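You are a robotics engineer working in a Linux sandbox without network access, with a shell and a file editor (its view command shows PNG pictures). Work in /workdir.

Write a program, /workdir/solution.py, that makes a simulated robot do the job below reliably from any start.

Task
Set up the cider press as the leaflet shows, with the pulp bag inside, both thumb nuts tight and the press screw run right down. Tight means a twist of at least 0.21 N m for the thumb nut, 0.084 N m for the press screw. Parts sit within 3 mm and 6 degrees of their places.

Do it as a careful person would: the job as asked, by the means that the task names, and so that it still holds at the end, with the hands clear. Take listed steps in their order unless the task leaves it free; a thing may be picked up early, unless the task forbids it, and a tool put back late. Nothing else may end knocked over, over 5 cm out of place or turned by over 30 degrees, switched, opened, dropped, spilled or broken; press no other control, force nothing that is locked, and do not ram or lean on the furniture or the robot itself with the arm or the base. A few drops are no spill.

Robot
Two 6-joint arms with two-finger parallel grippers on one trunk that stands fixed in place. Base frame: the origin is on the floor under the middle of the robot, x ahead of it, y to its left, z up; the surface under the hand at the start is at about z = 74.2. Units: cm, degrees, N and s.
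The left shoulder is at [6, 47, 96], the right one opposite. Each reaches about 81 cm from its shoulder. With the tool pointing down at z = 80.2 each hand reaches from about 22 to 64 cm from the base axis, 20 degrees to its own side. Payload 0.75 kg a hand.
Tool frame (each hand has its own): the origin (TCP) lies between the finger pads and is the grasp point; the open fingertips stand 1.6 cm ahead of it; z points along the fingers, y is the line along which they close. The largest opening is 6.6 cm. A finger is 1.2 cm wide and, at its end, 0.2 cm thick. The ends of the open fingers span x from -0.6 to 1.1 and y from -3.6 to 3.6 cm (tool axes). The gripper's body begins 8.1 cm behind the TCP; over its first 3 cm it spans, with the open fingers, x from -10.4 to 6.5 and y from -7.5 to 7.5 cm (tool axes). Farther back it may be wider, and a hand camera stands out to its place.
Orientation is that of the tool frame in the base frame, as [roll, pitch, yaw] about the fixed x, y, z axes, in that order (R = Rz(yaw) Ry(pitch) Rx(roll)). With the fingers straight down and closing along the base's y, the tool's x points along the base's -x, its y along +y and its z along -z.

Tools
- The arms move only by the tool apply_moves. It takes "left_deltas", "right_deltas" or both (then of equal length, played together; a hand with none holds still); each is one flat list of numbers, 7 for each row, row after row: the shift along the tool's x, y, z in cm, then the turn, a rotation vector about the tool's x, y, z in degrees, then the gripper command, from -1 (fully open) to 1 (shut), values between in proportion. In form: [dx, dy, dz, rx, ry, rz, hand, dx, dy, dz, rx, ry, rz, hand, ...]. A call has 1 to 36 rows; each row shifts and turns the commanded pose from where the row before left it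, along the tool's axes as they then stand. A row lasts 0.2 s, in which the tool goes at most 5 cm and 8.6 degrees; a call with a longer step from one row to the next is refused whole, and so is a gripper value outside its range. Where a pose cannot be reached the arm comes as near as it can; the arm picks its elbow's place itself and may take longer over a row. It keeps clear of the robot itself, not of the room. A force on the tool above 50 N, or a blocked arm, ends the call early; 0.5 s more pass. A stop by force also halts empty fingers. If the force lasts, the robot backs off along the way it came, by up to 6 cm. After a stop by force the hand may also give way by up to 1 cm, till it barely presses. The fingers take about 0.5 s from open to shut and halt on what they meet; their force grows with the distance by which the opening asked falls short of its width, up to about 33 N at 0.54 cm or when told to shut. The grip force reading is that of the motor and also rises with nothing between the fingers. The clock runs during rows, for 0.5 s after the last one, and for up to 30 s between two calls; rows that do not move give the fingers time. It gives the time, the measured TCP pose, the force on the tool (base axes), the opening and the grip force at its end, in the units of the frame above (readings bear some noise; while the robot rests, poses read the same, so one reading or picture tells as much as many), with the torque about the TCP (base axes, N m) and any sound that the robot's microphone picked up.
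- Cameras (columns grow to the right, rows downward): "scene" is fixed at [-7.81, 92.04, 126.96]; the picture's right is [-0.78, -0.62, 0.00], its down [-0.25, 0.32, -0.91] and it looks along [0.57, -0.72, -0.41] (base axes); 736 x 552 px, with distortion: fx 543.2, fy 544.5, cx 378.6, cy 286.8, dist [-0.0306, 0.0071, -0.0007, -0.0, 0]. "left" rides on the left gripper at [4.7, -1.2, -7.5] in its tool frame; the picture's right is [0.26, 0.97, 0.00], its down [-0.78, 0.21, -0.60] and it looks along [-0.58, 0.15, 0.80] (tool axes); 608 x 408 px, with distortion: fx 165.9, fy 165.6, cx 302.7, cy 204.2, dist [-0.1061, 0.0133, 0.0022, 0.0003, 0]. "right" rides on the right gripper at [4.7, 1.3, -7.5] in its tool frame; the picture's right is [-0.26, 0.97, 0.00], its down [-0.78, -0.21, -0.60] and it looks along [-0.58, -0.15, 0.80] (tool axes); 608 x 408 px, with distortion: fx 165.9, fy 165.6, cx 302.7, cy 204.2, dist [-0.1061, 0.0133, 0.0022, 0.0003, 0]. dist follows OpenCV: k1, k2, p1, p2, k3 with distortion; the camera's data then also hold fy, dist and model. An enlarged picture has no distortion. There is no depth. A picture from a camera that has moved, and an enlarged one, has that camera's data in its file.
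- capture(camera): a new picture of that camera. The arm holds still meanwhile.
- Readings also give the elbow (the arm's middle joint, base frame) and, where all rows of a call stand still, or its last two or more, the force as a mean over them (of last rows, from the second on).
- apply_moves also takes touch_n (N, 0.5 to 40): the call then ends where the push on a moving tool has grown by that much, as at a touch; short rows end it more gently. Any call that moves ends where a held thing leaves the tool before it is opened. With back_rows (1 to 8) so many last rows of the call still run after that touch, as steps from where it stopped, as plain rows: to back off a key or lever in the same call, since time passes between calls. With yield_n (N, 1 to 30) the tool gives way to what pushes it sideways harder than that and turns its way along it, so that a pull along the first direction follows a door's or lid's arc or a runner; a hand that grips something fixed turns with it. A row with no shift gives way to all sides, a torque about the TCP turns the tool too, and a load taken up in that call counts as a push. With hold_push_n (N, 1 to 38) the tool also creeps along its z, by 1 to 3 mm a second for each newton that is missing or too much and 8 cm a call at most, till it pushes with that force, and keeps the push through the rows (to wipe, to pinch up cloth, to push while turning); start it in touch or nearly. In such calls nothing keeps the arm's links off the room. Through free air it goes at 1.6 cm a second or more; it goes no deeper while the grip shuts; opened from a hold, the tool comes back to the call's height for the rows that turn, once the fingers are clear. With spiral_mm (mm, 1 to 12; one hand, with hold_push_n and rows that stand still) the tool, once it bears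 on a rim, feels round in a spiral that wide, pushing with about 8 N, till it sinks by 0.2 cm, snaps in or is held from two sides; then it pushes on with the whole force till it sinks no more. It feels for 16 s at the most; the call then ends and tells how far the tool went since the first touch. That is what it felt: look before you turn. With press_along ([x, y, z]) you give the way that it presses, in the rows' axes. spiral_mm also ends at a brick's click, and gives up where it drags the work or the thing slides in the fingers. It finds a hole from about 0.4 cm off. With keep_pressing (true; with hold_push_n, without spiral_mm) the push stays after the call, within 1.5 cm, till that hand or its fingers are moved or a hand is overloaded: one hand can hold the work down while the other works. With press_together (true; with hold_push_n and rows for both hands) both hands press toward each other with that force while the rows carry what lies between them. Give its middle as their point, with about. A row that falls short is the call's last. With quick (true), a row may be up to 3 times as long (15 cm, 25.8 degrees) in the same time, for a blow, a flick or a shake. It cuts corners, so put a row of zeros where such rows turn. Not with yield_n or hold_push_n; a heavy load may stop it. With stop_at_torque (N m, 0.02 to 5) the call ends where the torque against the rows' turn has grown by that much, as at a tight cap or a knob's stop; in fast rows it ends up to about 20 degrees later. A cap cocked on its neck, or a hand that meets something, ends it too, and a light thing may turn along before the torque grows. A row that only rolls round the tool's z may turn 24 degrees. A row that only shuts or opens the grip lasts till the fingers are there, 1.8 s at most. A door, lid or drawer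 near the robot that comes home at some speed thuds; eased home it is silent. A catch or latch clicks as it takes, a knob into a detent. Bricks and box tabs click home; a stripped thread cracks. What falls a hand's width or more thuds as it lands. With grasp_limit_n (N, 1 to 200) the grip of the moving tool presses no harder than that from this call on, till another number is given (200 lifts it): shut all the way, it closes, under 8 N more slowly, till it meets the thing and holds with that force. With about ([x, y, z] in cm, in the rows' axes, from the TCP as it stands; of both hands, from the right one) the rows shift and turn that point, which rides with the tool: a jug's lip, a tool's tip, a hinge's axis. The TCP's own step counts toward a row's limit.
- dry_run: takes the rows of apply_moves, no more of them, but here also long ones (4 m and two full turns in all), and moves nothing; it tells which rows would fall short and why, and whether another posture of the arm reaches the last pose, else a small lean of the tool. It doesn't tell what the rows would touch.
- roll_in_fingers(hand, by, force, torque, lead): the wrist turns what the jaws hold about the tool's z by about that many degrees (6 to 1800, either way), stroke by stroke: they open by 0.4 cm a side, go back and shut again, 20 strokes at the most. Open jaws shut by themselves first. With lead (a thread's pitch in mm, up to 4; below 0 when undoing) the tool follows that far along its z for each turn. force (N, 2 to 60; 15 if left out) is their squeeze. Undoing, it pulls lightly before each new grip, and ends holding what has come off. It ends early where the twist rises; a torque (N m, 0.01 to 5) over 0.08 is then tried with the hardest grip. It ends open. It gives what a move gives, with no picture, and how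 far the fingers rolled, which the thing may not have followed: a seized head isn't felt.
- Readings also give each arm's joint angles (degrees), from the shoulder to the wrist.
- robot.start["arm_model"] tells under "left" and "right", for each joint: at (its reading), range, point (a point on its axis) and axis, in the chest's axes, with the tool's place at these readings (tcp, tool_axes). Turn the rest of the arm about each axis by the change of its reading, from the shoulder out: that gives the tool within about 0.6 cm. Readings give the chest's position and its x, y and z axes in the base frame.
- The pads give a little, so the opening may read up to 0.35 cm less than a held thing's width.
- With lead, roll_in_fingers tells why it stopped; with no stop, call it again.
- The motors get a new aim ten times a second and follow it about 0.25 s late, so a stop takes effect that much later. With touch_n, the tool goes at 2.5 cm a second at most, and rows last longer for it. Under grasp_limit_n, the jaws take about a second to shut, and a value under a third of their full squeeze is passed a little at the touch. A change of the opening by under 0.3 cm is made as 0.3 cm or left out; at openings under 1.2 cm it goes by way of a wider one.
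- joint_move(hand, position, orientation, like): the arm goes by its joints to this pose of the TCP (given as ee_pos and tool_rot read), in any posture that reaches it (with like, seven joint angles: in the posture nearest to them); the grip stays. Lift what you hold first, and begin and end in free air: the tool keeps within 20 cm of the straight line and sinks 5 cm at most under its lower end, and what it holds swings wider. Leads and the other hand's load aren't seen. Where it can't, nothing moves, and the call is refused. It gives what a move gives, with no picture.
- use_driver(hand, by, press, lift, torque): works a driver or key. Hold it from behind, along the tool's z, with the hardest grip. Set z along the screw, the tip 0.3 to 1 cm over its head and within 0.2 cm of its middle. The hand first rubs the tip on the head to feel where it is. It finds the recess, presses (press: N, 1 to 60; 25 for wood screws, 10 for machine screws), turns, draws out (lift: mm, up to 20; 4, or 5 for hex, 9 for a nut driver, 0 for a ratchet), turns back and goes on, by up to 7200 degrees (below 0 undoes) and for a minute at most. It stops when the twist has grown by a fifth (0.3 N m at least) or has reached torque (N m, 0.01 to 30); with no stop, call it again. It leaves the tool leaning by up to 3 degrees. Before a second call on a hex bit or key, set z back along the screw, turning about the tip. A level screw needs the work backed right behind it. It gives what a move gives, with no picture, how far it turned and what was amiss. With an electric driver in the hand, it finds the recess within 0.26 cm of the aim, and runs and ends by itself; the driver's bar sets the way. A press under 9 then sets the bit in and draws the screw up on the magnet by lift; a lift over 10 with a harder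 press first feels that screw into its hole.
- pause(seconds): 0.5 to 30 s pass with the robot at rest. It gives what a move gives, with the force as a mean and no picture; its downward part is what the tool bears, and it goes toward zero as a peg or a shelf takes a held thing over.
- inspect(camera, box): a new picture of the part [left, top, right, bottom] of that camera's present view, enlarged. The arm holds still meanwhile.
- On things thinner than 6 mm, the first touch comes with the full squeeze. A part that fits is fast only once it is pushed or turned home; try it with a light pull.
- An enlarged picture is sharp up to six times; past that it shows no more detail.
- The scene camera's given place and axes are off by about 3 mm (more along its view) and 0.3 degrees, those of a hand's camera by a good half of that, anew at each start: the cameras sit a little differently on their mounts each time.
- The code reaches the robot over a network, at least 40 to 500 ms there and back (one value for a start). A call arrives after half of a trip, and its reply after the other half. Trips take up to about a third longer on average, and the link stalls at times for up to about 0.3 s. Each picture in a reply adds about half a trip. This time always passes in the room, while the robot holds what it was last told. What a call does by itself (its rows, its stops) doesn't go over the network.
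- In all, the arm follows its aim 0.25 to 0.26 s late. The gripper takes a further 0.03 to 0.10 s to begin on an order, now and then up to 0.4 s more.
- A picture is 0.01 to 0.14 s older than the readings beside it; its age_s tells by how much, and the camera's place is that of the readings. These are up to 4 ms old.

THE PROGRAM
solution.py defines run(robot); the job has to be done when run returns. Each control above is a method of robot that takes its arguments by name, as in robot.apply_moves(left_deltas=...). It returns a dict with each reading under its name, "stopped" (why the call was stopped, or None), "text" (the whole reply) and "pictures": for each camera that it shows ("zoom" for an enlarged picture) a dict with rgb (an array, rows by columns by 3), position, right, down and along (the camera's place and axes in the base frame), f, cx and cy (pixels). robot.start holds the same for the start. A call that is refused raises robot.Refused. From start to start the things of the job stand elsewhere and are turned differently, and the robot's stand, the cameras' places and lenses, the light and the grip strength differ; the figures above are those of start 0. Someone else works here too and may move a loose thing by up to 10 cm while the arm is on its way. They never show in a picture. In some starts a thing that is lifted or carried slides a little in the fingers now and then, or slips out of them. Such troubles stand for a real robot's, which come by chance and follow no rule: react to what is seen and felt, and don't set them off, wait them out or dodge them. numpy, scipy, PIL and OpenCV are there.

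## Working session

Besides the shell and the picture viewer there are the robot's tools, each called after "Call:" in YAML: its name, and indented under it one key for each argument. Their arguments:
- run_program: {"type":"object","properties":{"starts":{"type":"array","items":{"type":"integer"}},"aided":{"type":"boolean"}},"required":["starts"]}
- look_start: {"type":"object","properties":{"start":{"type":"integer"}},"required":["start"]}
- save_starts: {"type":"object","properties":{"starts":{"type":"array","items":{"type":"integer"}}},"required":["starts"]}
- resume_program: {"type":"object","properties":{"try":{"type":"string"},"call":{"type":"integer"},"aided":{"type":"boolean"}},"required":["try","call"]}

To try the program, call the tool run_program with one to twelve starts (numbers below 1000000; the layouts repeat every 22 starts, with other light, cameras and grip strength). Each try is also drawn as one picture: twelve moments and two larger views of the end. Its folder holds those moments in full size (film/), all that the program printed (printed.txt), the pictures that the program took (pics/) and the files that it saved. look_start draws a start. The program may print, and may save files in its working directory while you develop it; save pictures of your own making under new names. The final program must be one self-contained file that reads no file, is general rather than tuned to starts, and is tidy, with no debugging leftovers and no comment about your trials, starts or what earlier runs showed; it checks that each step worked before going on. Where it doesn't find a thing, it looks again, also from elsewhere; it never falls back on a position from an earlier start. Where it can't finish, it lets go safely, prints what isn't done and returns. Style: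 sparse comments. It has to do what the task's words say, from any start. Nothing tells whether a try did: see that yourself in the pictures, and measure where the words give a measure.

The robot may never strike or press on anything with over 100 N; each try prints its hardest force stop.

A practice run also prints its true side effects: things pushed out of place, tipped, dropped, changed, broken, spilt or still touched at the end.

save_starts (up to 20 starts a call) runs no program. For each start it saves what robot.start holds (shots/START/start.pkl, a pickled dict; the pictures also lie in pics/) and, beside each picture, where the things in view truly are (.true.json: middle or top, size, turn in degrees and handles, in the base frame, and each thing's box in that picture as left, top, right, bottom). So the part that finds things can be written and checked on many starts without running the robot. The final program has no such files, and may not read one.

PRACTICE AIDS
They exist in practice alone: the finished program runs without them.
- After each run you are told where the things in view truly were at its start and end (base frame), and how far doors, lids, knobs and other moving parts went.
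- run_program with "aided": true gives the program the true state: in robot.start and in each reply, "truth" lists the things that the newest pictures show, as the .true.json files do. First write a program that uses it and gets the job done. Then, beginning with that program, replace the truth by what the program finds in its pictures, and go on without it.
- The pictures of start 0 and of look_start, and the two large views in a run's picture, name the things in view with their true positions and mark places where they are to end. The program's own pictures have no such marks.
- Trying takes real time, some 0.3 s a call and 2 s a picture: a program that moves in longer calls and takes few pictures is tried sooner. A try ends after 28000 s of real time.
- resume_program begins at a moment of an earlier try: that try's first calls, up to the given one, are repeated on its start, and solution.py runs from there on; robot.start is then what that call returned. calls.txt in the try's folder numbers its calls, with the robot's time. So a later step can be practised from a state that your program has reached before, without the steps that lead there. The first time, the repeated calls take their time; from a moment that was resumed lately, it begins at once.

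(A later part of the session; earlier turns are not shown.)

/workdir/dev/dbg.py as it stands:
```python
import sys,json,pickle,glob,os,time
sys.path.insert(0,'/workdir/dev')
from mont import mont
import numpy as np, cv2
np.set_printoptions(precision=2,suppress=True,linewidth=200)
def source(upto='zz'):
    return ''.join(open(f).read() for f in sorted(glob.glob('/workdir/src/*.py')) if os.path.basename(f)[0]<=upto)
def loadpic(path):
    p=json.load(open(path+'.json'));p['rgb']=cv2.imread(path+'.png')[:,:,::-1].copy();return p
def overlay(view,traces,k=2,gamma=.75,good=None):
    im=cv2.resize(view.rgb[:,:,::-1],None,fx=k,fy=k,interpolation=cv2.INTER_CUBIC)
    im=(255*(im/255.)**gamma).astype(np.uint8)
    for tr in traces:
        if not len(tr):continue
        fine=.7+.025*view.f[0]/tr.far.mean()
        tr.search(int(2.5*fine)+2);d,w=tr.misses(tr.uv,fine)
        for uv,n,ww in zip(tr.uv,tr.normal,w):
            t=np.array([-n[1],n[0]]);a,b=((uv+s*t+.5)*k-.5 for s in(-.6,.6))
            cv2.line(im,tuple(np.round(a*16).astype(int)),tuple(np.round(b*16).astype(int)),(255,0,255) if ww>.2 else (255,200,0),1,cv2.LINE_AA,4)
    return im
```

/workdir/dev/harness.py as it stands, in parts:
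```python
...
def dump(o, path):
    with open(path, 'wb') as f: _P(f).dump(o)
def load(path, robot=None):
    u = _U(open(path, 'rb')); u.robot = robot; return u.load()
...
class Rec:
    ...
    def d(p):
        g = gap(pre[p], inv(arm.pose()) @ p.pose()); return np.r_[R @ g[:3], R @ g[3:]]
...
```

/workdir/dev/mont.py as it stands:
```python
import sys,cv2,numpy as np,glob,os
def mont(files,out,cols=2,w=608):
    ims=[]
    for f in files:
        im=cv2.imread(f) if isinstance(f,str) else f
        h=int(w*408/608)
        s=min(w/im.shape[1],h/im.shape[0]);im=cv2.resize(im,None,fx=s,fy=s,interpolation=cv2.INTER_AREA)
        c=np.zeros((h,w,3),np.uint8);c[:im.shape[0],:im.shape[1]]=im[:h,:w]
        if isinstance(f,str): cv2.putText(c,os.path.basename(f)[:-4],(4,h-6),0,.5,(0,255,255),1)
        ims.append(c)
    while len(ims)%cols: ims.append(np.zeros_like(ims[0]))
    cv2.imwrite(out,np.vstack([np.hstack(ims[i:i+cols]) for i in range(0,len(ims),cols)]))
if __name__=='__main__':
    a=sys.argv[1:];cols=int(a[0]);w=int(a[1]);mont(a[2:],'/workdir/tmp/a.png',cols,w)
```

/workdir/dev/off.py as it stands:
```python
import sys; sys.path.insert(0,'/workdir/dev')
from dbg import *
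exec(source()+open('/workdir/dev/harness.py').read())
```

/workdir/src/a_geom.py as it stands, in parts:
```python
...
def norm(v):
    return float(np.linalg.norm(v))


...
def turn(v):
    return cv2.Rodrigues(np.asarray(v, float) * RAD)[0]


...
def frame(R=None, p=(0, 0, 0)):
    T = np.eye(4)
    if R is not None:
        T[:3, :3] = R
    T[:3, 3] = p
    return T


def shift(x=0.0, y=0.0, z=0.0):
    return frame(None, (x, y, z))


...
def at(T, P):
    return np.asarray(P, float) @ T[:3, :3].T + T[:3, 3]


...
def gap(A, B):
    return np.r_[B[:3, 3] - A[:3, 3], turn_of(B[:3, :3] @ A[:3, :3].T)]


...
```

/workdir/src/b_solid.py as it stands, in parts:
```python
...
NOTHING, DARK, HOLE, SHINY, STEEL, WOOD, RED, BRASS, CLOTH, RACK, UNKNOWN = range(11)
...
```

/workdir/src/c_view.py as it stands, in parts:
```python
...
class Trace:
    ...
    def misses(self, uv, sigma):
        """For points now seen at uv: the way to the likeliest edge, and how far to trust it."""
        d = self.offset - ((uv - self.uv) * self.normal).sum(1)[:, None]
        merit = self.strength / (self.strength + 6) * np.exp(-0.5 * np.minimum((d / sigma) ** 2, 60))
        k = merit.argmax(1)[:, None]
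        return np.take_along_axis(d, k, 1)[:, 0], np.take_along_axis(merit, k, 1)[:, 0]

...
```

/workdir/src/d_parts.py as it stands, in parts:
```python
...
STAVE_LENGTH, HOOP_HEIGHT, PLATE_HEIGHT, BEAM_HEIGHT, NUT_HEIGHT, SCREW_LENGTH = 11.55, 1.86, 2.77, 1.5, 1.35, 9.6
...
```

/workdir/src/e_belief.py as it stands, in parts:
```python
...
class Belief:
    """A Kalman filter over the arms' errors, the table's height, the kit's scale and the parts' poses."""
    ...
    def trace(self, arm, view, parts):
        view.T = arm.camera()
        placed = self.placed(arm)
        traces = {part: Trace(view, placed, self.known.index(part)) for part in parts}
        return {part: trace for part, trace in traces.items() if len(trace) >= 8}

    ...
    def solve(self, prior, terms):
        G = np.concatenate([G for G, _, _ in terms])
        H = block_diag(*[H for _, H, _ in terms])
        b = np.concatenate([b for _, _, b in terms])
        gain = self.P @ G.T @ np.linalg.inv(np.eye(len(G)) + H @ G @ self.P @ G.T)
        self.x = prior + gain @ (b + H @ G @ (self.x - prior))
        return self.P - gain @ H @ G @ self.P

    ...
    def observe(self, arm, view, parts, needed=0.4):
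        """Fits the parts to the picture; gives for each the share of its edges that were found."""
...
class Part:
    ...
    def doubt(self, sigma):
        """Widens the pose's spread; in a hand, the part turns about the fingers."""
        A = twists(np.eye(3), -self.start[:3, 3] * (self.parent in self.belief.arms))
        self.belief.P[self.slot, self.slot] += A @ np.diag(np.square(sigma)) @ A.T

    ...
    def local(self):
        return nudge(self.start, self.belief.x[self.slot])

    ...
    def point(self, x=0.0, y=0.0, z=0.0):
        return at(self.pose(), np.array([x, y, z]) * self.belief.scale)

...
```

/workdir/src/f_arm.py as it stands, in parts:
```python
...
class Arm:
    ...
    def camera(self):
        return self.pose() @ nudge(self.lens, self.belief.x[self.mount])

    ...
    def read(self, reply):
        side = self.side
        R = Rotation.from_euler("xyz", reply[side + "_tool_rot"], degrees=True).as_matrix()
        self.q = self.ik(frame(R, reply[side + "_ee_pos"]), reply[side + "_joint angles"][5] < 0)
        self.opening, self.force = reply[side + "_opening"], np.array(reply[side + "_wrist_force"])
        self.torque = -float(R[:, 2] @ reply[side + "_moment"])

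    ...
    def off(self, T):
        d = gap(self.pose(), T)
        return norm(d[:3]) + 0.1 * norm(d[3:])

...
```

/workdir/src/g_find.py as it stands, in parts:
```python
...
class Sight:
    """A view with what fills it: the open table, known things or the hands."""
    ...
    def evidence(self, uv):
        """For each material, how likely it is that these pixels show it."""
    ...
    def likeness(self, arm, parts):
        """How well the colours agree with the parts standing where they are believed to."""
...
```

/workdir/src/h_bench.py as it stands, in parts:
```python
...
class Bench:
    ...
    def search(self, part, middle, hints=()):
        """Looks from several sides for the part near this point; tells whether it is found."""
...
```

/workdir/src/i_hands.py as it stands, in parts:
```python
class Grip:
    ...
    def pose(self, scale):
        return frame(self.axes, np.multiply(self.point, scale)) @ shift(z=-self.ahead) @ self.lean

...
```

```bash
cd /workdir; export OMP_NUM_THREADS=1 OPENBLAS_NUM_THREADS=1; cat > dev/holdeval.py <<'E'
import sys; sys.path.insert(0,'/workdir/dev')
from off import *
import off
off.log=lambda *a:None
off.Belief.observe=off._obs
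S=pickle.load(open('tmp/holdset.pkl','rb'))
def ev(fit,show=True,sel=None):
    E=[];SH=[];t=time.time()
    for f,c,_,_ in (S if sel is None else [S[i] for i in sel]):
        b,arm,view,parts,a,k=load(f)
        sh=fit(b,arm,view,parts)
        e=(parts[0].point(z=STAVE_LENGTH/2)-at(parts[1].pose(),c))@parts[0].pose()[:3,:3]
        E.append(e);SH.append(sh)
    E=np.array(E);SH=np.array(SH);m=np.median(E,0);D=np.abs(E-m)
    print('median',m,'std',E.std(0),'x>0.12,0.2,0.3:',[(D[:,0]>v).sum() for v in (.12,.2,.3)],'y>0.12:',(D[:,1]>.12).sum(),'z>0.3:',(D[:,2]>.3).sum(),'share',np.percentile(SH,[0,5,25,50]),'%.0fs'%(time.time()-t))
    if show:
        for i in np.flatnonzero((D[:,0]>0.17)|(D[:,1]>0.15)): print('  ',i if sel is None else sel[i],S[i if sel is None else sel[i]][0][5:],'%.2f'%SH[i],E[i])
    return E,SH
if __name__=='__main__': ev(lambda b,arm,view,parts:b.observe(arm,view,parts)[parts[0]])
E
python3 dev/holdeval.py; cat tmp/raw.py
```

```text
median [0.03 0.04 0.19] std [0.14 0.07 0.15] x>0.12,0.2,0.3: [np.int64(43), np.int64(29), np.int64(15)] y>0.12: 19 z>0.3: 18 share [0.53 0.76 0.83 0.87] 45s
   6 022_start0/ob/0711_187.pkl 0.83 [-0.15  0.05  0.15]
   22 022_start11/ob/0275_095.pkl 0.74 [0.4  0.25 0.59]
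   39 022_start2/ob/0566_154.pkl 0.88 [-0.17 -0.1   0.17]
   40 022_start4/ob/0438_143.pkl 0.76 [0.56 0.02 0.66]
   41 022_start4/ob/0489_164.pkl 0.87 [0.3  0.17 0.6 ]
   42 022_start4/ob/0536_174.pkl 0.75 [0.31 0.28 0.66]
   44 022_start4/ob/0624_192.pkl 0.76 [0.29 0.09 0.52]
   46 022_start4/ob/0702_208.pkl 0.70 [ 0.22 -0.    0.61]
   48 022_start4/ob/0777_224.pkl 0.64 [0.36 0.02 0.52]
   72 022_start9/ob/0265_092.pkl 0.89 [0.42 0.   0.59]
   73 022_start9/ob/0307_100.pkl 0.89 [0.36 0.1  0.87]
   78 022_start9/ob/0536_144.pkl 0.89 [0.74 0.11 0.66]
   79 022_start9/ob/0583_154.pkl 0.90 [-0.18 -0.05  0.2 ]
   83 023_start0/ob/0336_109.pkl 0.78 [0.37 0.   0.38]
   85 023_start0/ob/0451_131.pkl 0.82 [0.65 0.18 0.39]
   88 023_start0/ob/0634_209.pkl 0.88 [-0.16 -0.07  0.19]
   89 023_start0/ob/0669_216.pkl 0.86 [-0.21  0.01  0.22]
   92 023_start1/ob/0278_092.pkl 0.66 [0.44 0.16 0.59]
   98 023_start1/ob/0529_142.pkl 0.89 [-0.08 -0.18  0.14]
   99 023_start1/ob/0565_150.pkl 0.76 [-0.11 -0.15  0.12]
   102 023_start10/ob/0316_109.pkl 0.67 [0.37 0.03 0.55]
   108 023_start10/ob/0565_157.pkl 0.92 [-0.02 -0.15  0.11]
   125 023_start4/ob/0418_125.pkl 0.77 [0.42 0.19 0.66]
   126 023_start4/ob/0455_133.pkl 0.53 [0.47 0.2  0.71]
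   129 023_start4/ob/0658_197.pkl 0.57 [0.38 0.17 0.63]
   130 023_start4/ob/0697_216.pkl 0.80 [0.24 0.05 0.41]
   157 025_start44/ob/0501_140.pkl 0.90 [0.33 0.12 0.17]
   159 025_start44/ob/0612_160.pkl 0.75 [0.48 0.15 0.45]
   160 025_start44/ob/0636_165.pkl 0.86 [-0.17 -0.07  0.2 ]
   162 025_start47/ob/0279_101.pkl 0.86 [0.27 0.1  0.66]
   181 025_start51/ob/0288_132.pkl 0.80 [0.32 0.13 0.66]
   191 025_start53/ob/0326_093.pkl 0.69 [0.3  0.03 0.93]
   197 025_start53/ob/0631_149.pkl 0.88 [0.33 0.03 0.25]
   203 025_start54/ob/0509_178.pkl 0.77 [0.39 0.15 0.23]
   206 025_start55/ob/0278_095.pkl 0.78 [0.25 0.13 0.45]
import sys; sys.path.insert(0,'/workdir/dev')
from off import *
import glob
ims=[]
for a in sys.argv[2:]:
    run,k=a.split(':'); f=glob.glob('runs/%s/ob/*_%03d.pkl'%(run,int(k)))[0]
    b,arm,view,parts,_,_=load(f); im=cv2.resize(view.pic['rgb'][...,::-1],(760,510),interpolation=cv2.INTER_CUBIC); cv2.putText(im,a,(4,18),0,.6,(0,0,255),2); ims.append(im)
c=int(sys.argv[1])
while len(ims)%c: ims.append(ims[0]*0)
cv2.imwrite('tmp/a.png',np.vstack([np.hstack(ims[i:i+c]) for i in range(0,len(ims),c)]))
```

```bash
cd /workdir; export OMP_NUM_THREADS=1 OPENBLAS_NUM_THREADS=1; python3 dev/mont.py 2 900 runs/022_start9/ob/0536_144.jpg runs/022_start4/ob/0438_143.jpg runs/023_start0/ob/0451_131.jpg runs/022_start9/ob/0307_100.jpg; ls -la tmp/a.png
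```

```text
-rw-r--r-- 1 agent agent 2743142 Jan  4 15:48 tmp/a.png
```

View /workdir/tmp/a.png

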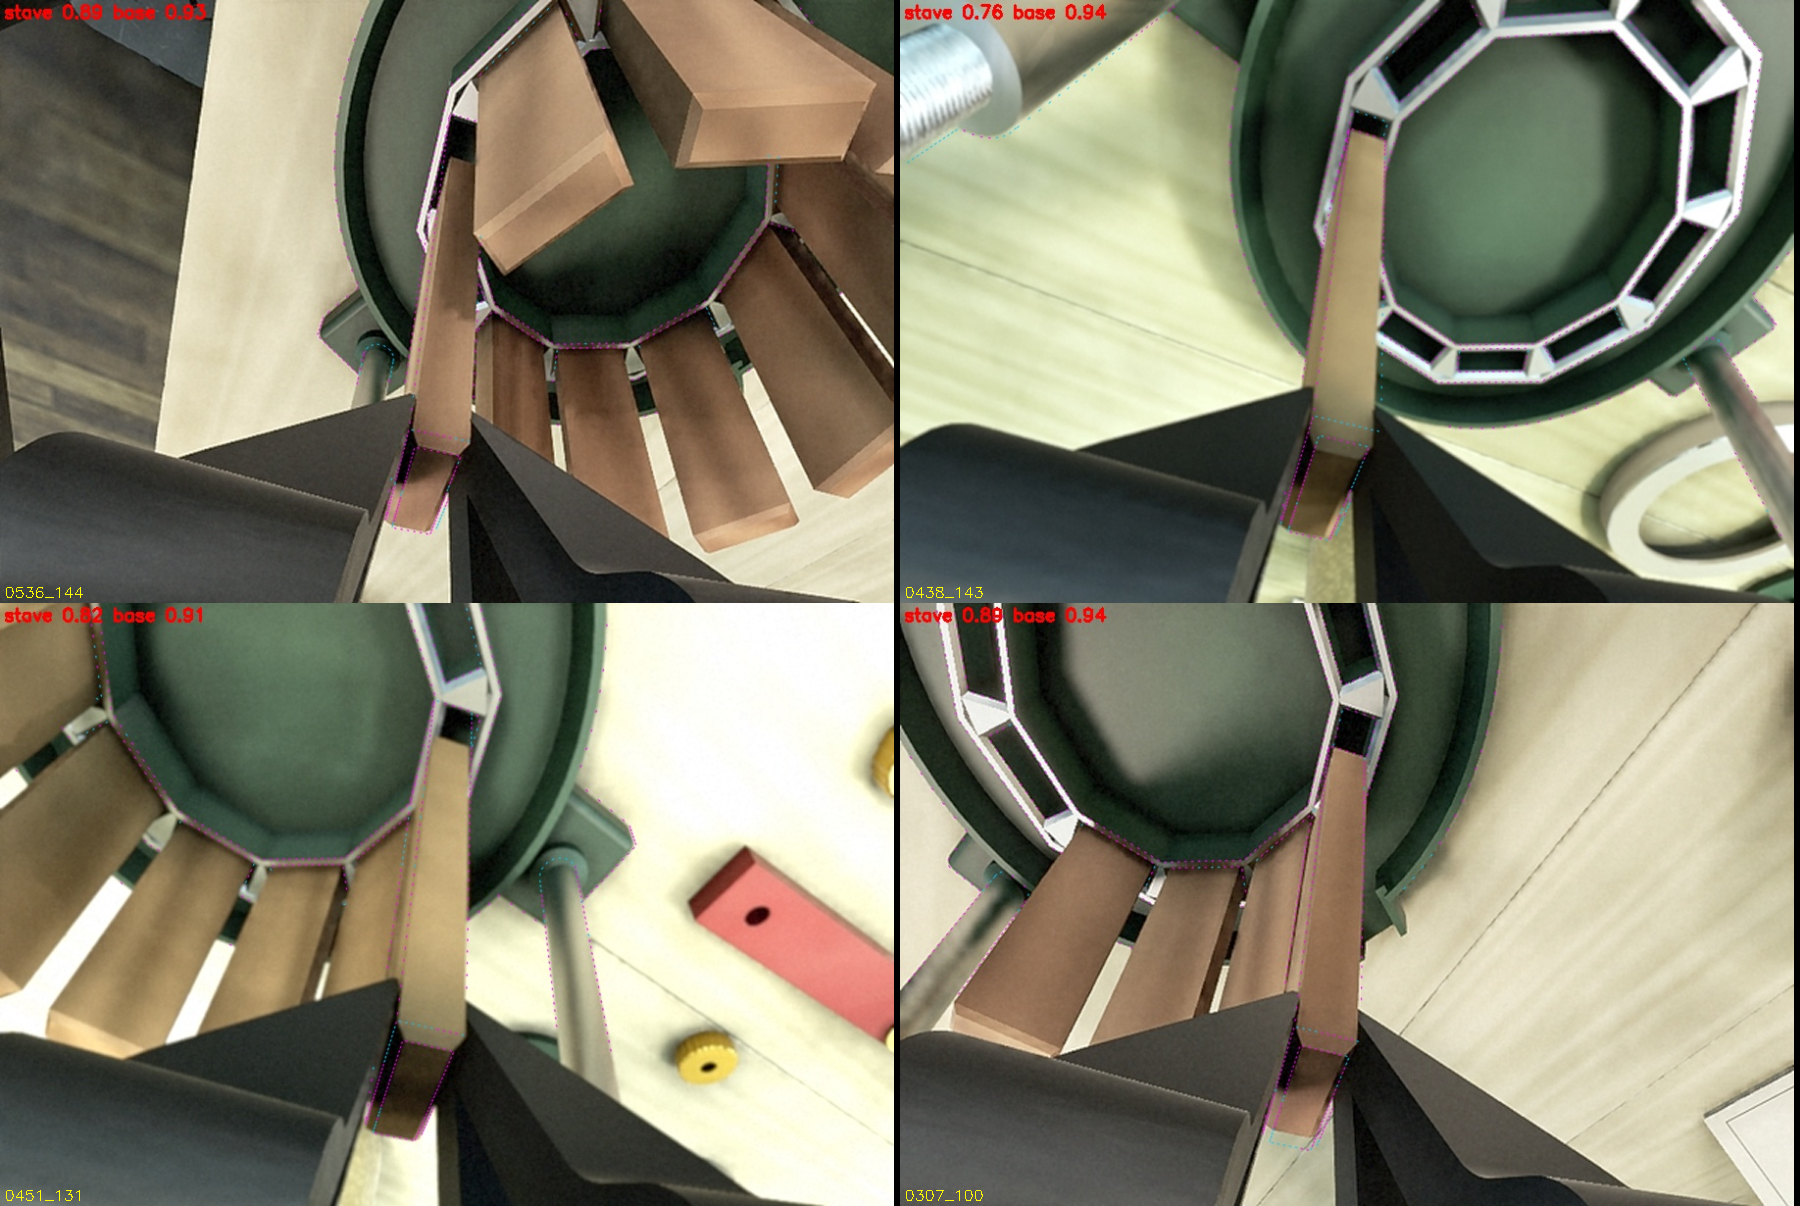

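```bash
cd /workdir; export OMP_NUM_THREADS=1 OPENBLAS_NUM_THREADS=1; cat > tmp/h1.py <<'E'
import sys; sys.path.insert(0,'/workdir/dev')
from holdeval import *
half=int(sys.argv[1]); out={}
for i,(f,c,_,_) in enumerate(S):
    if i%2!=half: continue
    b,arm,view,parts,a,k=load(f); p=parts[0]; T=p.local(); x,P=b.x.copy(),b.P.copy(); R=[]
    for pitch,dz in product((0,-3,3,-6,6),(0,-.3,.3)):
        b.x,b.P=x.copy(),P.copy()
        b.x[p.slot]+=gap(T,frame(turn([0,pitch,0]),[0,0,dz])@T)
        sh=b.observe(arm,view,parts)[p]
        tr=b.trace(arm,view,[p]).get(p)
        if tr is None: continue
        tr.search(6); d,m=tr.misses(tr.uv,1.2)
        dx=(b.x-x)[p.slot]
        e=(p.point(z=STAVE_LENGTH/2)-at(parts[1].pose(),c))@p.pose()[:3,:3]
        R.append(dict(g=(pitch,dz),sh=sh,d=d,m=m,line=tr.line,n=tr.normal,sides=tr.sides,e=e,mah=dx@np.linalg.solve(P[p.slot,p.slot],dx),T=p.local(),T0=T))
    out[i]=R
pickle.dump(out,open('tmp/h1_%d.pkl'%half,'wb'))
E
time (python3 tmp/h1.py 0 & python3 tmp/h1.py 1; wait)
```

```text
real	4m36.196s
user	9m3.619s
sys	0m2.667s
```

```bash
cd /workdir; export OMP_NUM_THREADS=1 OPENBLAS_NUM_THREADS=1; cat > tmp/h2.py <<'E'
import sys; sys.path.insert(0,'/workdir/dev')
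from off import *
H={**pickle.load(open('tmp/h1_0.pkl','rb')),**pickle.load(open('tmp/h1_1.pkl','rb'))}
def W(r,k):
    _,l,c=np.unique(r['line'],return_inverse=True,return_counts=True); return 1/(1+c[l]/k)
def rep(name,score,ok=lambda g:True):
    ch={i:max([r for r in R if ok(r['g'])],key=score) for i,R in H.items()}
    E=np.array([r['e'] for r in ch.values()]);m=np.median(E,0);D=np.abs(E-m)
    print('%-28s'%name,m,E.std(0),[int((D[:,0]>v).sum()) for v in (.12,.2,.3)],(D[:,1]>.12).sum(),(D[:,2]>.3).sum()); return ch
rep('single',lambda r:r['g']==(0,0))
rep('oracle',lambda r:-norm(r['e']-[0,0.03,.17]))
rep('share',lambda r:r['sh'])
for k in (1000,12,4,1):
    rep('soft k%d'%k,lambda r:np.average(r['m'],weights=W(r,k)))
    rep('hard k%d'%k,lambda r:np.average(r['m']>.2,weights=W(r,k)))
for lam in (.001,.003): rep('soft4 mah %g'%lam,lambda r:np.average(r['m'],weights=W(r,4))-lam*r['mah'])
rep('pitch only',lambda r:np.average(r['m'],weights=W(r,4)),lambda g:g[1]==0)
rep('z only',lambda r:np.average(r['m'],weights=W(r,4)),lambda g:g[0]==0)
ch=rep('soft4',lambda r:np.average(r['m'],weights=W(r,4)))
G=np.array([np.r_[gap(r['T0']@shift(z=11.3),r['T']@shift(z=11.3))] for r in ch.values()]);print(G.mean(0),G.std(0))
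for i,r in sorted(ch.items()):
    if abs(r['e'][0])>.17: print(i,r['g'],r['e'],'%.2f'%r['sh'],gap(r['T0']@shift(z=11.3),r['T']@shift(z=11.3)))
E
python3 tmp/h2.py
```

```text
single                       [0.03 0.04 0.19] [0.14 0.07 0.15] [43, 29, 15] 19 18
oracle                       [0.01 0.03 0.17] [0.07 0.06 0.09] [18, 4, 2] 7 7
share                        [0.05 0.05 0.19] [0.26 0.07 0.12] [80, 56, 50] 21 5
soft k1000                   [0.03 0.03 0.17] [0.17 0.07 0.1 ] [37, 16, 14] 15 7
hard k1000                   [0.01 0.04 0.15] [0.19 0.07 0.12] [53, 29, 21] 19 11
soft k12                     [0.03 0.04 0.18] [0.2  0.07 0.1 ] [43, 29, 23] 19 5
hard k12                     [0.02 0.04 0.16] [0.23 0.07 0.12] [52, 33, 28] 18 14
soft k4                      [0.04 0.04 0.18] [0.22 0.07 0.1 ] [50, 35, 28] 17 5
hard k4                      [0.03 0.04 0.17] [0.24 0.07 0.12] [55, 36, 31] 18 11
soft k1                      [0.04 0.04 0.19] [0.23 0.07 0.11] [55, 39, 32] 19 2
hard k1                      [0.03 0.04 0.19] [0.24 0.07 0.12] [57, 37, 32] 17 8
soft4 mah 0.001              [0.04 0.04 0.18] [0.2  0.07 0.1 ] [48, 33, 26] 18 7
soft4 mah 0.003              [0.03 0.04 0.18] [0.2  0.07 0.11] [45, 30, 24] 21 9
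pitch only                   [0.04 0.04 0.19] [0.22 0.07 0.13] [55, 36, 28] 21 17
z only                       [0.02 0.03 0.17] [0.13 0.06 0.12] [38, 20, 9] 18 12
soft4                        [0.04 0.04 0.18] [0.22 0.07 0.1 ] [50, 35, 28] 17 5
[-0.04 -0.01  0.1   0.17  0.74 -0.16] [0.07 0.02 0.14 0.29 1.63 0.42]
9 (3, 0) [ 0.36 -0.    0.33] 0.85 [ 0.1  -0.01 -0.05  0.48  3.3  -0.81]
17 (3, 0) [0.49 0.07 0.26] 0.94 [ 0.04 -0.02 -0.03  0.62  3.07 -0.48]
20 (3, 0) [0.29 0.11 0.13] 0.93 [ 0.01 -0.02  0.04  0.45  3.08 -0.72]
22 (6, 0.3) [0.77 0.24 0.45] 0.85 [-0.18 -0.06  0.36  1.02  5.71 -1.39]
40 (3, 0.3) [0.64 0.02 0.43] 0.89 [-0.25 -0.05  0.49  0.4   4.75 -0.48]
42 (6, 0.3) [0.58 0.27 0.48] 0.82 [-0.2  -0.07  0.38  0.73  5.5  -1.34]
44 (6, 0.3) [0.62 0.15 0.41] 0.87 [-0.2  -0.04  0.32  0.45  5.47 -0.88]
45 (3, 0) [0.31 0.01 0.2 ] 0.82 [ 0.06 -0.01 -0.05  0.19  2.15 -0.68]
46 (6, 0.3) [0.51 0.04 0.43] 0.85 [-0.22 -0.03  0.38  0.35  4.82 -0.72]
48 (6, 0.3) [0.74 0.17 0.44] 0.83 [-0.16 -0.06  0.35  1.1   5.07 -1.3 ]
72 (6, 0.3) [0.87 0.05 0.44] 0.92 [-0.24 -0.05  0.33  0.73  6.54 -0.81]
73 (6, 0.3) [0.79 0.16 0.51] 0.92 [-0.04 -0.05  0.35  0.99  5.1  -1.03]
78 (3, 0.3) [0.68 0.11 0.57] 0.94 [-0.09 -0.05  0.47  0.27  5.31 -2.04]
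80 (-3, 0) [ 0.2  -0.    0.26] 0.93 [ 0.01 -0.    0.07  0.06 -0.06 -0.19]
81 (-3, 0) [0.2  0.05 0.27] 0.89 [-0.02  0.    0.05  0.31  0.2   0.15]
88 (3, -0.3) [ 0.54 -0.02  0.4 ] 0.87 [ 0.23 -0.04 -0.19  0.14  3.52 -0.1 ]
89 (-3, 0) [-0.21  0.01  0.22] 0.87 [ 0.07  0.02  0.07  0.39 -0.31  0.05]
92 (6, 0.3) [0.78 0.14 0.42] 0.87 [-0.25 -0.05  0.36  0.74  6.01 -1.04]
99 (3, -0.3) [ 0.59 -0.07  0.37] 0.77 [ 0.15 -0.04 -0.26  0.48  3.85 -0.38]
102 (6, 0.3) [0.88 0.11 0.47] 0.86 [-0.13 -0.08  0.31  0.4   6.19 -1.93]
124 (3, 0) [0.24 0.11 0.19] 0.89 [ 0.1  -0.03 -0.06  0.33  1.96 -0.54]
125 (6, 0.3) [0.69 0.18 0.47] 0.86 [-0.21 -0.06  0.41  1.37  5.8  -0.51]
126 (3, 0.3) [0.6  0.17 0.49] 0.77 [-0.21 -0.05  0.41  1.32  4.79 -0.12]
128 (3, -0.3) [0.6  0.01 0.36] 0.85 [ 0.15 -0.05 -0.21  0.56  2.98 -0.74]
129 (6, 0.3) [0.62 0.17 0.45] 0.86 [-0.16 -0.06  0.35  0.67  5.07 -1.56]
130 (3, 0.3) [0.61 0.06 0.29] 0.90 [-0.11 -0.05  0.29  0.5   4.26 -0.84]
149 (3, -0.3) [0.56 0.01 0.3 ] 0.84 [ 0.19 -0.08 -0.24 -0.14  2.96 -1.43]
150 (-3, -0.3) [ 0.44 -0.05  0.3 ] 0.90 [ 0.19 -0.05 -0.21  0.53  2.65 -0.49]
156 (3, 0) [0.37 0.07 0.18] 0.79 [ 0.06 -0.03  0.05  0.46  2.26 -0.42]
158 (3, 0) [0.36 0.14 0.26] 0.92 [ 0.04 -0.02  0.07  0.87  2.78 -0.41]
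162 (3, 0.3) [0.63 0.15 0.46] 0.95 [-0.15 -0.06  0.45  0.42  5.09 -1.34]
181 (6, 0.3) [0.67 0.1  0.49] 0.88 [-0.16 -0.06  0.3   0.34  5.78 -2.03]
185 (3, 0) [0.37 0.07 0.13] 0.94 [ 0.06 -0.   -0.03  0.59  3.24 -0.8 ]
197 (0, 0) [0.33 0.03 0.25] 0.88 [ 0.05 -0.01 -0.01  0.34  1.22  0.03]
206 (6, 0.3) [0.75 0.19 0.37] 0.90 [-0.06 -0.04  0.27 -0.07  5.63 -1.72]
```

```bash
cd /workdir; export OMP_NUM_THREADS=1 OPENBLAS_NUM_THREADS=1; cat > tmp/h3.py <<'E'
import sys; sys.path.insert(0,'/workdir/dev')
from holdeval import *
half=int(sys.argv[1]); H=pickle.load(open('tmp/h1_%d.pkl'%half,'rb'))
for i,R in H.items():
    b,arm,view,parts,a,k=load(S[i][0]); p=parts[0]
    b.observe(arm,view,parts); view.T=arm.camera(); s=Sight(arm,view)
    for r in R:
        p.start=r['T']; b.x[p.slot]=0
        r['like']=s.likeness(arm,[p])
        tr=b.trace(arm,view,[p])[p]
        own=(tr.sides[0]==WOOD)*1.0-(tr.sides[1]==WOOD)
        r['in']=s.evidence(tr.uv+3*tr.normal*own[:,None])[WOOD]; r['out']=s.evidence(tr.uv-3*tr.normal*own[:,None])[WOOD]; r['own']=own; r['line2']=tr.line
pickle.dump(H,open('tmp/h1_%d.pkl'%half,'wb'))
E
time (python3 tmp/h3.py 0 & python3 tmp/h3.py 1; wait); python3 - <<'E'
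s=open('/workdir/tmp/h2.py').read()
s=s[:s.index("rep('share'")]+'''
for lam in (.5,1,2,4):
    rep('share like %g'%lam,lambda r:r['sh']+lam*r['like'])
    for k in (1000,4): rep('soft k%d like %g'%(k,lam),lambda r:np.average(r['m'],weights=W(r,k))+lam*r['like'])
def col(r,k):
    w=W(dict(line=r['line2']),k)*(r['own']!=0); return np.average(np.minimum(r['in'],.3)/.3,weights=w)
for lam in (.5,1,2): rep('soft4 col %g'%lam,lambda r:np.average(r['m'],weights=W(r,4))+lam*col(r,4))
ch=rep('x',lambda r:np.average(r['m'],weights=W(r,4))+col(r,4))
for i,r in sorted(ch.items()):
    if abs(r['e'][0])>.17: print(i,r['g'],r['e'],'%.2f %.2f %.2f'%(r['sh'],r['like'],col(r,4)),gap(r['T0']@shift(z=11.3),r['T']@shift(z=11.3)))
'''
open('/workdir/tmp/h4.py','w').write(s)
E
python3 tmp/h4.py
```

```text
single                       [0.03 0.04 0.19] [0.14 0.07 0.15] [43, 29, 15] 19 18
oracle                       [0.01 0.03 0.17] [0.07 0.06 0.09] [18, 4, 2] 7 7
share like 0.5               [0.02 0.04 0.16] [0.23 0.07 0.12] [55, 30, 24] 22 12
soft k1000 like 0.5          [0.01 0.03 0.15] [0.13 0.07 0.11] [33, 11, 7] 16 11
soft k4 like 0.5             [0.03 0.04 0.17] [0.2  0.07 0.1 ] [45, 26, 22] 18 7
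share like 1                 [0.01 0.04 0.15] [0.2  0.07 0.11] [45, 23, 18] 22 11
soft k1000 like 1            [0.01 0.03 0.14] [0.12 0.06 0.11] [33, 15, 6] 16 12
soft k4 like 1               [0.01 0.03 0.15] [0.17 0.07 0.11] [38, 18, 13] 19 11
share like 2                 [0.   0.04 0.14] [0.21 0.07 0.11] [44, 23, 18] 22 12
soft k1000 like 2            [-0.    0.03  0.13] [0.13 0.07 0.12] [39, 19, 9] 18 14
soft k4 like 2               [0.   0.03 0.14] [0.14 0.07 0.11] [33, 17, 9] 20 13
share like 4                 [0.   0.03 0.13] [0.18 0.07 0.12] [49, 23, 16] 22 11
soft k1000 like 4            [0.   0.03 0.14] [0.14 0.07 0.12] [44, 24, 10] 16 13
soft k4 like 4               [-0.    0.03  0.14] [0.16 0.07 0.13] [41, 23, 11] 17 13
soft4 col 0.5                [0.02 0.03 0.17] [0.11 0.06 0.11] [38, 16, 5] 16 13
soft4 col 1                  [0.02 0.03 0.16] [0.11 0.06 0.12] [38, 16, 5] 16 14
soft4 col 2                  [0.01 0.03 0.16] [0.12 0.06 0.12] [40, 19, 6] 16 14
x                            [0.02 0.03 0.16] [0.11 0.06 0.12] [38, 16, 5] 16 14
22 (0, 0.3) [0.3  0.16 0.47] 0.68 0.70 0.99 [-0.1  -0.06  0.37  0.31  0.6  -0.89]
40 (-3, 0.3) [0.53 0.01 0.6 ] 0.66 0.38 0.93 [ 0.01 -0.06  0.3   0.17  0.51 -0.41]
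41 (0, 0.3) [0.24 0.16 0.49] 0.88 0.48 0.97 [-0.03 -0.07  0.31  0.35  0.27 -0.69]
42 (-3, 0.3) [0.23 0.19 0.55] 0.76 0.61 0.96 [-0.04 -0.07  0.3  -0.05  0.24 -0.74]
44 (0, 0.3) [0.25 0.08 0.44] 0.82 0.44 0.92 [-0.12 -0.04  0.3  -0.19  0.86 -0.35]
72 (0, 0.3) [ 0.38 -0.    0.51] 0.88 0.42 0.96 [-0.05 -0.06  0.28  0.37  0.23  0.3 ]
73 (-6, 0.3) [0.21 0.01 0.64] 0.67 0.39 0.94 [ 0.21 -0.06  0.22 -0.32 -2.61 -0.46]
79 (0, 0) [-0.18 -0.05  0.2 ] 0.90 0.37 0.66 [-0.05  0.01  0.01  0.09  0.08  0.19]
81 (-3, 0) [0.2  0.05 0.27] 0.89 0.68 0.97 [-0.02  0.    0.05  0.31  0.2   0.15]
88 (-3, 0.3) [-0.21 -0.08  0.11] 0.86 0.47 0.83 [-0.01  0.02  0.22  0.19 -0.2   0.03]
89 (-3, 0.3) [-0.26  0.    0.14] 0.84 0.43 0.73 [ 0.04  0.03  0.17  0.38 -0.26  0.01]
92 (0, 0.3) [0.3  0.05 0.4 ] 0.65 0.71 0.98 [-0.18 -0.04  0.4   0.11  1.16 -0.17]
102 (0, 0.3) [0.34 0.03 0.48] 0.75 0.70 1.00 [-0.11 -0.07  0.35 -0.01  0.74 -0.55]
125 (-3, 0.3) [0.19 0.1  0.54] 0.70 0.44 0.88 [-0.08 -0.07  0.36  0.54 -0.57  0.06]
126 (0, 0.3) [0.31 0.04 0.5 ] 0.59 0.44 0.88 [-0.14 -0.04  0.4  -0.15  1.3  -1.06]
130 (-3, 0) [0.4  0.02 0.51] 0.81 0.40 0.79 [ 0.15 -0.08  0.03  0.03 -1.07  0.46]
160 (0, 0.3) [-0.21 -0.08  0.12] 0.83 0.48 0.59 [ 0.05 -0.01  0.16  0.2  -0.5   0.21]
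162 (0, 0.3) [0.2  0.09 0.44] 0.66 0.35 0.96 [-0.15 -0.04  0.49  0.27  1.2   0.21]
181 (0, 0.3) [0.23 0.02 0.53] 0.77 0.68 1.00 [ 0.01 -0.07  0.26 -0.02  0.21 -0.22]
197 (0, 0) [0.33 0.03 0.25] 0.88 0.57 0.85 [ 0.05 -0.01 -0.01  0.34  1.22  0.03]
206 (0, 0.3) [0.27 0.13 0.37] 0.70 0.32 0.96 [-0.01 -0.04  0.3  -0.22  0.79 -0.09]
real	1m2.067s
user	1m59.127s
sys	0m3.333s
```

```bash
cd /workdir; grep -v ' mv ' runs/022_start4/log.txt | awk '{n=substr($1,2)+0} n>=505 && n<=545' | cut -c1-230; grep -v ' mv ' runs/022_start9/log.txt | awk '{n=substr($1,2)+0} n>=290 && n<=316' | cut -c1-230
```

```text
#505 t784 lower stave 1 1.609259345882819 2.3804580102361736 [-0.03 -0.08 -0.   -0.04  0.04 -0.03] [ 1.4 -0.1  1. ]
#507 t788 seated stave 0.6372534602250823 [-0.25  0.02 -0.    0.48  0.28 -0.54] [-0.2  2.4 15.7]
#510 t790   ob 168 l f399 stave 0.86 [ 0.    0.01  0.11  0.52 -0.03 -1.16] TE[-0.08 -0.45 -0.17] tilt 0/1 base 0.98 [ 0.02  0.    0.01  0.01  0.02 -0.05] TE[ 0.08 -0.35 -0.22] tilt 0/0
#510 t790 check_seat stave 0 0.8634146341463415 0.5704566240310669 [-0.   -0.02  0.1 ] 0.7700728824094399
#510 t790 STAGE s1 True cpu 62
#510 t790 fetch stave right -0.13205867553962364 False
#513 t798   ob 169 r f279 stave 0.95 [ 0.04 -0.13  0.03 -4.02  0.43  0.81] TE[-0.72  0.01 -0.19] tilt 0/4 rack 1.00 [ 0.02 -0.08  0.03 -0.04  0.11  0.77]
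#515 t800   ob 170 r f289 stave 0.88 [-0.02 -0.23  0.    0.04  0.02 -0.15] TE[-0.74 -0.23 -0.2 ] tilt 0/4 rack 0.99 [-0.01 -0.23  0.    0.04 -0.04  0.11]
#517 t803 close_in [-0.13  0.09 -0.06] [0.12 0.22 0.26]
#518 t803   ob 171 r f238 stave 0.91 [-0.   -0.01 -0.02  0.17 -0.05 -0.14] TE[-0.76 -0.25 -0.21] tilt 0/4 rack 0.97 [ 0.   -0.01 -0.03 -0.01 -0.13 -0.01]
#520 t806 close_in [-0.06  0.01  0.  ] [ 0.26 -0.15 -0.22]
#521 t807 grip stave 0.91 1.0109161509059095
#525 t817   ob 172 l f590 stave 0.80 [-0.11  0.83  0.42  1.6  -0.18  1.66] TE[-0.35  0.28  0.39] tilt 12/15
#527 t820 close_in [-0.03  0.12 -0.1 ] [-0.19  0.27 -0.33]
#528 t820   ob 173 l f511 stave 0.75 [-0.02  0.03  0.   -0.05 -0.08  0.64] TE[-0.39  0.32  0.39] tilt 12/15
#530 t823 close_in [-0.06 -0.   -0.04] [-0.06  0.19  0.2 ]
#531 t824 grip stave 0.91 1.0109092167490108
#536 t832   ob 174 l f385 stave 0.75 [-0.27  0.04 -0.14  0.13  0.9   0.64] TE[-0.15  0.03  0.44] tilt 2/1 base 0.91 [-0.06  0.03  0.   -0.02  0.03  0.06] TE[ 0.05 -0.33 -0.23] tilt 0/0
#538 t835 close_in [ 0.28 -0.18  0.2 ] [-0.41 -0.4   0.17]
#539 t837 close_in [-0.28  0.25 -0.22] [0.21 0.41 0.15]
#540 t838 close_in [0.08 0.15 0.  ] [ 0.22 -0.11  0.25]
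#541 t838   ob 175 l f387 stave 0.82 [ 0.14 -0.05 -0.06  0.19 -0.73 -0.41] TE[-0.02  0.03  0.32] tilt 2/1 base 0.91 [-0.   -0.01  0.   -0.05 -0.    0.03] TE[ 0.04 -0.32 -0.23] tilt 0/0
#543 t841 close_in [-0.04 -0.01 -0.12] [-0.16 -0.06  0.14]
#544 t842 lower stave 0 1.5113131887408144 2.3799640741144654 [-0.1  -0.03  0.   -0.04 -0.2  -0.11] [ 0.  -1.   1.4]
#291 t498 close_in [-0.02  0.09  0.03] [ 0.07 -0.2   0.16]
#292 t499 grip stave 0.83 0.9298106690635722
#296 t509   ob 98 l f608 stave 0.84 [-0.13  0.38  0.36  2.88  0.4   1.89] TE[-0.52  0.41  1.02] tilt 3/2
#298 t512 close_in [-0.01 -0.03  0.04] [-0.27  0.14  0.02]
#299 t512   ob 99 l f536 stave 0.92 [-0.01 -0.05 -0.2   0.4   0.49 -0.22] TE[-0.49  0.32  0.83] tilt 3/2
#301 t516 close_in [0.07 0.01 0.03] [0.11 0.07 0.12]
#302 t517 grip stave 0.83 0.929894768141374
#307 t525   ob 100 l f397 stave 0.89 [-0.12 -0.07 -0.02 -0.61  0.11  0.09] TE[-0.62  0.34  0.81] tilt 1/1 base 0.94 [ 0.01  0.04 -0.04  0.04  0.03  0.07] TE[-0.45 -0.   -0.06] tilt 0/0
#309 t528 close_in [ 0.1   0.02 -0.04] [0.02 0.06 0.25]
#310 t528   ob 101 l f411 stave 0.78 [-0.1  -0.02 -0.08  0.27  0.64 -1.  ] TE[-0.73  0.19  0.73] tilt 2/1 base 0.97 [-0.02 -0.01 -0.   -0.    0.02 -0.  ] TE[-0.46 -0.01 -0.06] tilt 0/0
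#312 t531 close_in [ 0.1  -0.05 -0.08] [ 0.09 -0.04 -0.  ]
#313 t532 close_in [ 0.04 -0.03 -0.09] [ 0.07 -0.25  0.08]
#314 t534 lower stave 0 1.2437313084007968 2.1907432711635337 [ 0.04  0.1  -0.   -0.17  0.03  0.15] [-2.1  0.6  1.7]
#316 t538 seated stave 0.8845417413583476 [-0.29 -0.02  0.    0.7   0.6  -0.26] [-6.5  7.8 21.6]
```

```bash
cd /workdir; export OMP_NUM_THREADS=1 OPENBLAS_NUM_THREADS=1; cat > tmp/h5.py <<'E'
import sys; sys.path.insert(0,'/workdir/dev')
from holdeval import *
half=int(sys.argv[1]); out={}
for i,(f,c,_,_) in enumerate(S):
    if i%2!=half: continue
    b,arm,view,parts,a,k=load(f); p=parts[0]; T=p.local(); p.doubt([.1,0,.3,0,0,0]); x,P=b.x.copy(),b.P.copy(); R=[]; s=None
    for pitch,dz in product((0,),(0,-.4,.4,.8)):
        b.x,b.P=x.copy(),P.copy()
        b.x[p.slot]+=gap(T,frame(turn([0,pitch,0]),[0,0,dz])@T)
        sh=b.observe(arm,view,parts)[p]
        tr=b.trace(arm,view,[p]).get(p)
        if tr is None: continue
        s=s or Sight(arm,view)
        tr.search(6); d,m=tr.misses(tr.uv,1.2)
        dx=(b.x-x)[p.slot]
        e=(p.point(z=STAVE_LENGTH/2)-at(parts[1].pose(),c))@p.pose()[:3,:3]
        own=(tr.sides[0]==WOOD)*1.0-(tr.sides[1]==WOOD)
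        R.append({**dict(g=(pitch,dz),sh=sh,d=d,m=m,line=tr.line,line2=tr.line,own=own,like=s.likeness(arm,[p]),n=tr.normal,sides=tr.sides,e=e,mah=dx@np.linalg.solve(P[p.slot,p.slot],dx),T=p.local(),T0=T),'in':s.evidence(tr.uv+3*tr.normal*own[:,None])[WOOD]})
    out[i]=R
pickle.dump(out,open('tmp/h5_%d.pkl'%half,'wb'))
E
time (python3 tmp/h5.py 0 & python3 tmp/h5.py 1; wait); sed -e 's/h1_/h5_/g' -e 's/for lam in (.5,1,2,4)/for lam in (0,.5)/' tmp/h4.py > tmp/h6.py; python3 tmp/h6.py
```

```text
single                       [0.03 0.04 0.18] [0.13 0.07 0.11] [34, 21, 12] 19 12
oracle                       [0.02 0.03 0.16] [0.08 0.06 0.06] [20, 8, 2] 8 2
share like 0                 [0.02 0.03 0.18] [0.1  0.06 0.1 ] [34, 12, 5] 18 6
soft k1000 like 0            [0.02 0.03 0.16] [0.11 0.06 0.09] [33, 11, 4] 14 5
soft k4 like 0               [0.02 0.03 0.17] [0.12 0.06 0.09] [35, 15, 7] 13 4
share like 0.5               [0.01 0.03 0.16] [0.1  0.06 0.11] [36, 13, 5] 17 7
soft k1000 like 0.5          [0.01 0.02 0.15] [0.1  0.06 0.09] [33, 15, 4] 14 5
soft k4 like 0.5             [0.02 0.03 0.16] [0.11 0.06 0.09] [36, 14, 4] 14 5
soft4 col 0.5                [0.02 0.03 0.16] [0.1  0.06 0.09] [35, 13, 5] 14 3
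soft4 col 1                  [0.01 0.03 0.16] [0.1  0.06 0.09] [36, 15, 5] 13 4
soft4 col 2                  [0.02 0.03 0.16] [0.1  0.06 0.09] [38, 15, 5] 13 4
x                            [0.01 0.03 0.16] [0.1  0.06 0.09] [36, 15, 5] 13 4
22 (0, 0.8) [0.25 0.15 0.39] 0.68 0.71 0.99 [-0.14 -0.05  0.49  0.31  0.73 -0.81]
40 (0, 0.4) [0.48 0.01 0.54] 0.84 0.38 0.93 [-0.05 -0.06  0.38  0.24  0.75 -0.19]
42 (0, 0.4) [0.21 0.19 0.53] 0.79 0.62 0.96 [-0.06 -0.07  0.33 -0.01  0.36 -0.59]
44 (0, 0.4) [0.24 0.08 0.43] 0.85 0.48 0.93 [-0.13 -0.04  0.31 -0.19  0.87 -0.35]
64 (0, -0.4) [ 0.19 -0.01  0.23] 0.95 0.63 0.88 [-0.13 -0.   -0.05 -0.02 -0.1  -0.26]
72 (0, 0.8) [ 0.32 -0.01  0.42] 0.88 0.43 0.98 [-0.09 -0.06  0.39  0.35  0.41  0.34]
79 (0, 0) [-0.18 -0.05  0.2 ] 0.88 0.37 0.65 [-0.05  0.01  0.01  0.09  0.08  0.21]
81 (0, 0) [0.19 0.05 0.26] 0.90 0.68 0.97 [-0.03  0.01  0.07  0.31  0.26  0.16]
88 (0, 0.8) [-0.23 -0.11  0.07] 0.86 0.46 0.81 [-0.03  0.01  0.27 -0.03 -0.15  0.58]
89 (0, 0.4) [-0.25  0.    0.15] 0.85 0.43 0.71 [ 0.04  0.03  0.15  0.4  -0.2  -0.01]
92 (0, 0.4) [0.27 0.04 0.37] 0.65 0.70 0.98 [-0.2  -0.04  0.45  0.12  1.25 -0.17]
102 (0, 0.4) [0.33 0.03 0.46] 0.77 0.68 1.00 [-0.11 -0.07  0.38 -0.04  0.73 -0.6 ]
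125 (0, 0.4) [0.27 0.09 0.46] 0.65 0.44 0.90 [-0.16 -0.05  0.46  0.39  1.26 -0.77]
130 (0, 0.8) [0.35 0.   0.41] 0.79 0.41 0.80 [ 0.11 -0.07  0.17  0.01 -0.96  0.54]
160 (0, 0.4) [-0.2  -0.08  0.14] 0.82 0.47 0.59 [ 0.06 -0.01  0.14  0.2  -0.52  0.19]
181 (0, 0.4) [0.23 0.02 0.53] 0.78 0.68 1.00 [ 0.01 -0.07  0.25 -0.03  0.2  -0.21]
197 (0, 0) [0.34 0.04 0.26] 0.87 0.56 0.84 [ 0.05 -0.01 -0.02  0.34  1.25  0.01]
206 (0, 0.4) [0.26 0.13 0.37] 0.70 0.31 0.97 [-0.01 -0.04  0.3  -0.22  0.76 -0.09]
real	1m30.145s
user	2m55.618s
sys	0m2.378s
```

```bash
cd /workdir; export OMP_NUM_THREADS=1 OPENBLAS_NUM_THREADS=1; sed -i -e 's/p.doubt(\[.1,0,.3,0,0,0\]); /p.doubt([.1,0,.15,0,0,0]); /' -e 's/(0,-.4,.4,.8)/(0,-.4,.4,.8)/' -e 's/\[0,0,dz\]/[-.5*dz,0,dz]/' tmp/h5.py;  time (python3 tmp/h5.py 0 & python3 tmp/h5.py 1; wait); python3 tmp/h6.py
```

```text
single                       [0.03 0.04 0.18] [0.14 0.07 0.13] [42, 25, 14] 20 16
oracle                       [0.01 0.03 0.16] [0.06 0.06 0.05] [8, 2, 1] 6 0
share like 0                 [0.01 0.03 0.16] [0.13 0.06 0.12] [44, 9, 6] 14 5
soft k1000 like 0            [0.02 0.03 0.16] [0.08 0.06 0.06] [25, 5, 3] 12 0
soft k4 like 0               [0.02 0.03 0.16] [0.08 0.06 0.07] [24, 5, 2] 11 1
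share like 0.5               [-0.02  0.02  0.11] [0.11 0.06 0.11] [39, 6, 3] 11 3
soft k1000 like 0.5          [0.01 0.03 0.16] [0.08 0.06 0.07] [24, 6, 3] 14 0
soft k4 like 0.5             [0.02 0.03 0.16] [0.08 0.06 0.07] [27, 4, 2] 11 1
soft4 col 0.5                [0.02 0.03 0.16] [0.09 0.06 0.07] [28, 5, 2] 12 1
soft4 col 1                  [0.01 0.03 0.16] [0.09 0.06 0.07] [26, 6, 2] 13 1
soft4 col 2                  [0.   0.03 0.16] [0.09 0.06 0.09] [29, 7, 2] 13 2
x                            [0.01 0.03 0.16] [0.09 0.06 0.07] [26, 6, 2] 13 1
40 (0, 0.4) [0.44 0.01 0.49] 0.75 0.39 0.93 [-0.1  -0.06  0.43  0.25  0.95  0.05]
44 (0, 0.4) [0.21 0.08 0.39] 0.79 0.46 0.92 [-0.16 -0.04  0.36 -0.17  1.02 -0.2 ]
79 (0, 0) [-0.18 -0.05  0.2 ] 0.89 0.38 0.65 [-0.05  0.01  0.01  0.09  0.08  0.2 ]
81 (0, 0) [0.2  0.05 0.26] 0.90 0.69 0.97 [-0.02  0.    0.06  0.31  0.28  0.16]
88 (0, 0.4) [-0.23 -0.09  0.08] 0.87 0.47 0.83 [-0.03  0.02  0.26  0.19 -0.11  0.11]
89 (0, 0.4) [-0.28  0.    0.12] 0.85 0.43 0.72 [ 0.02  0.03  0.2   0.41 -0.17  0.02]
102 (0, 0.4) [0.3  0.03 0.43] 0.75 0.71 0.99 [-0.15 -0.06  0.42  0.03  0.91 -0.42]
160 (0, 0) [-0.17 -0.07  0.19] 0.85 0.48 0.58 [ 0.08 -0.02  0.07  0.19 -0.56  0.17]
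197 (0, 0) [0.33 0.03 0.25] 0.88 0.57 0.84 [ 0.05 -0.01 -0.02  0.34  1.23  0.03]
real	1m31.690s
user	2m58.611s
sys	0m2.681s
```

```bash
cd /workdir; export OMP_NUM_THREADS=1 OPENBLAS_NUM_THREADS=1; python3 - <<'E'
s=open('/workdir/tmp/h6.py').read()
s=s[:s.index("for lam in (0,.5)")]+'''
for lam in (1,2,4,8):
    for k in (1000,4): rep('share+%g soft k%d'%(lam,k),lambda r:lam*np.average(r['m'],weights=W(r,k))+r['sh'])
for lam in (.002,.005,.01): rep('prior %g'%lam,lambda r:np.average(r['m'])+r['sh']/6-lam*abs(r['g'][1])/.4)
'''
exec(s)
E
```

```text
single                       [0.03 0.04 0.18] [0.14 0.07 0.13] [42, 25, 14] 20 16
oracle                       [0.01 0.03 0.16] [0.06 0.06 0.05] [8, 2, 1] 6 0
share+1 soft k1000           [0.01 0.03 0.16] [0.09 0.06 0.07] [24, 6, 2] 11 1
share+1 soft k4              [0.02 0.03 0.17] [0.09 0.06 0.07] [22, 5, 3] 10 1
share+2 soft k1000           [0.01 0.03 0.16] [0.09 0.06 0.07] [23, 6, 3] 12 1
share+2 soft k4              [0.02 0.03 0.17] [0.09 0.06 0.07] [23, 5, 3] 10 1
share+4 soft k1000           [0.02 0.03 0.16] [0.08 0.06 0.06] [25, 5, 3] 12 0
share+4 soft k4              [0.02 0.03 0.17] [0.09 0.06 0.07] [24, 5, 3] 10 1
share+8 soft k1000           [0.02 0.03 0.16] [0.08 0.06 0.06] [25, 5, 3] 12 0
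share+8 soft k4              [0.02 0.03 0.17] [0.09 0.06 0.07] [24, 5, 3] 11 1
prior 0.002                  [0.02 0.03 0.17] [0.08 0.06 0.06] [26, 5, 3] 12 0
prior 0.005                  [0.02 0.03 0.17] [0.08 0.06 0.06] [23, 5, 3] 12 0
prior 0.01                   [0.02 0.03 0.17] [0.09 0.06 0.07] [24, 5, 2] 11 1
```

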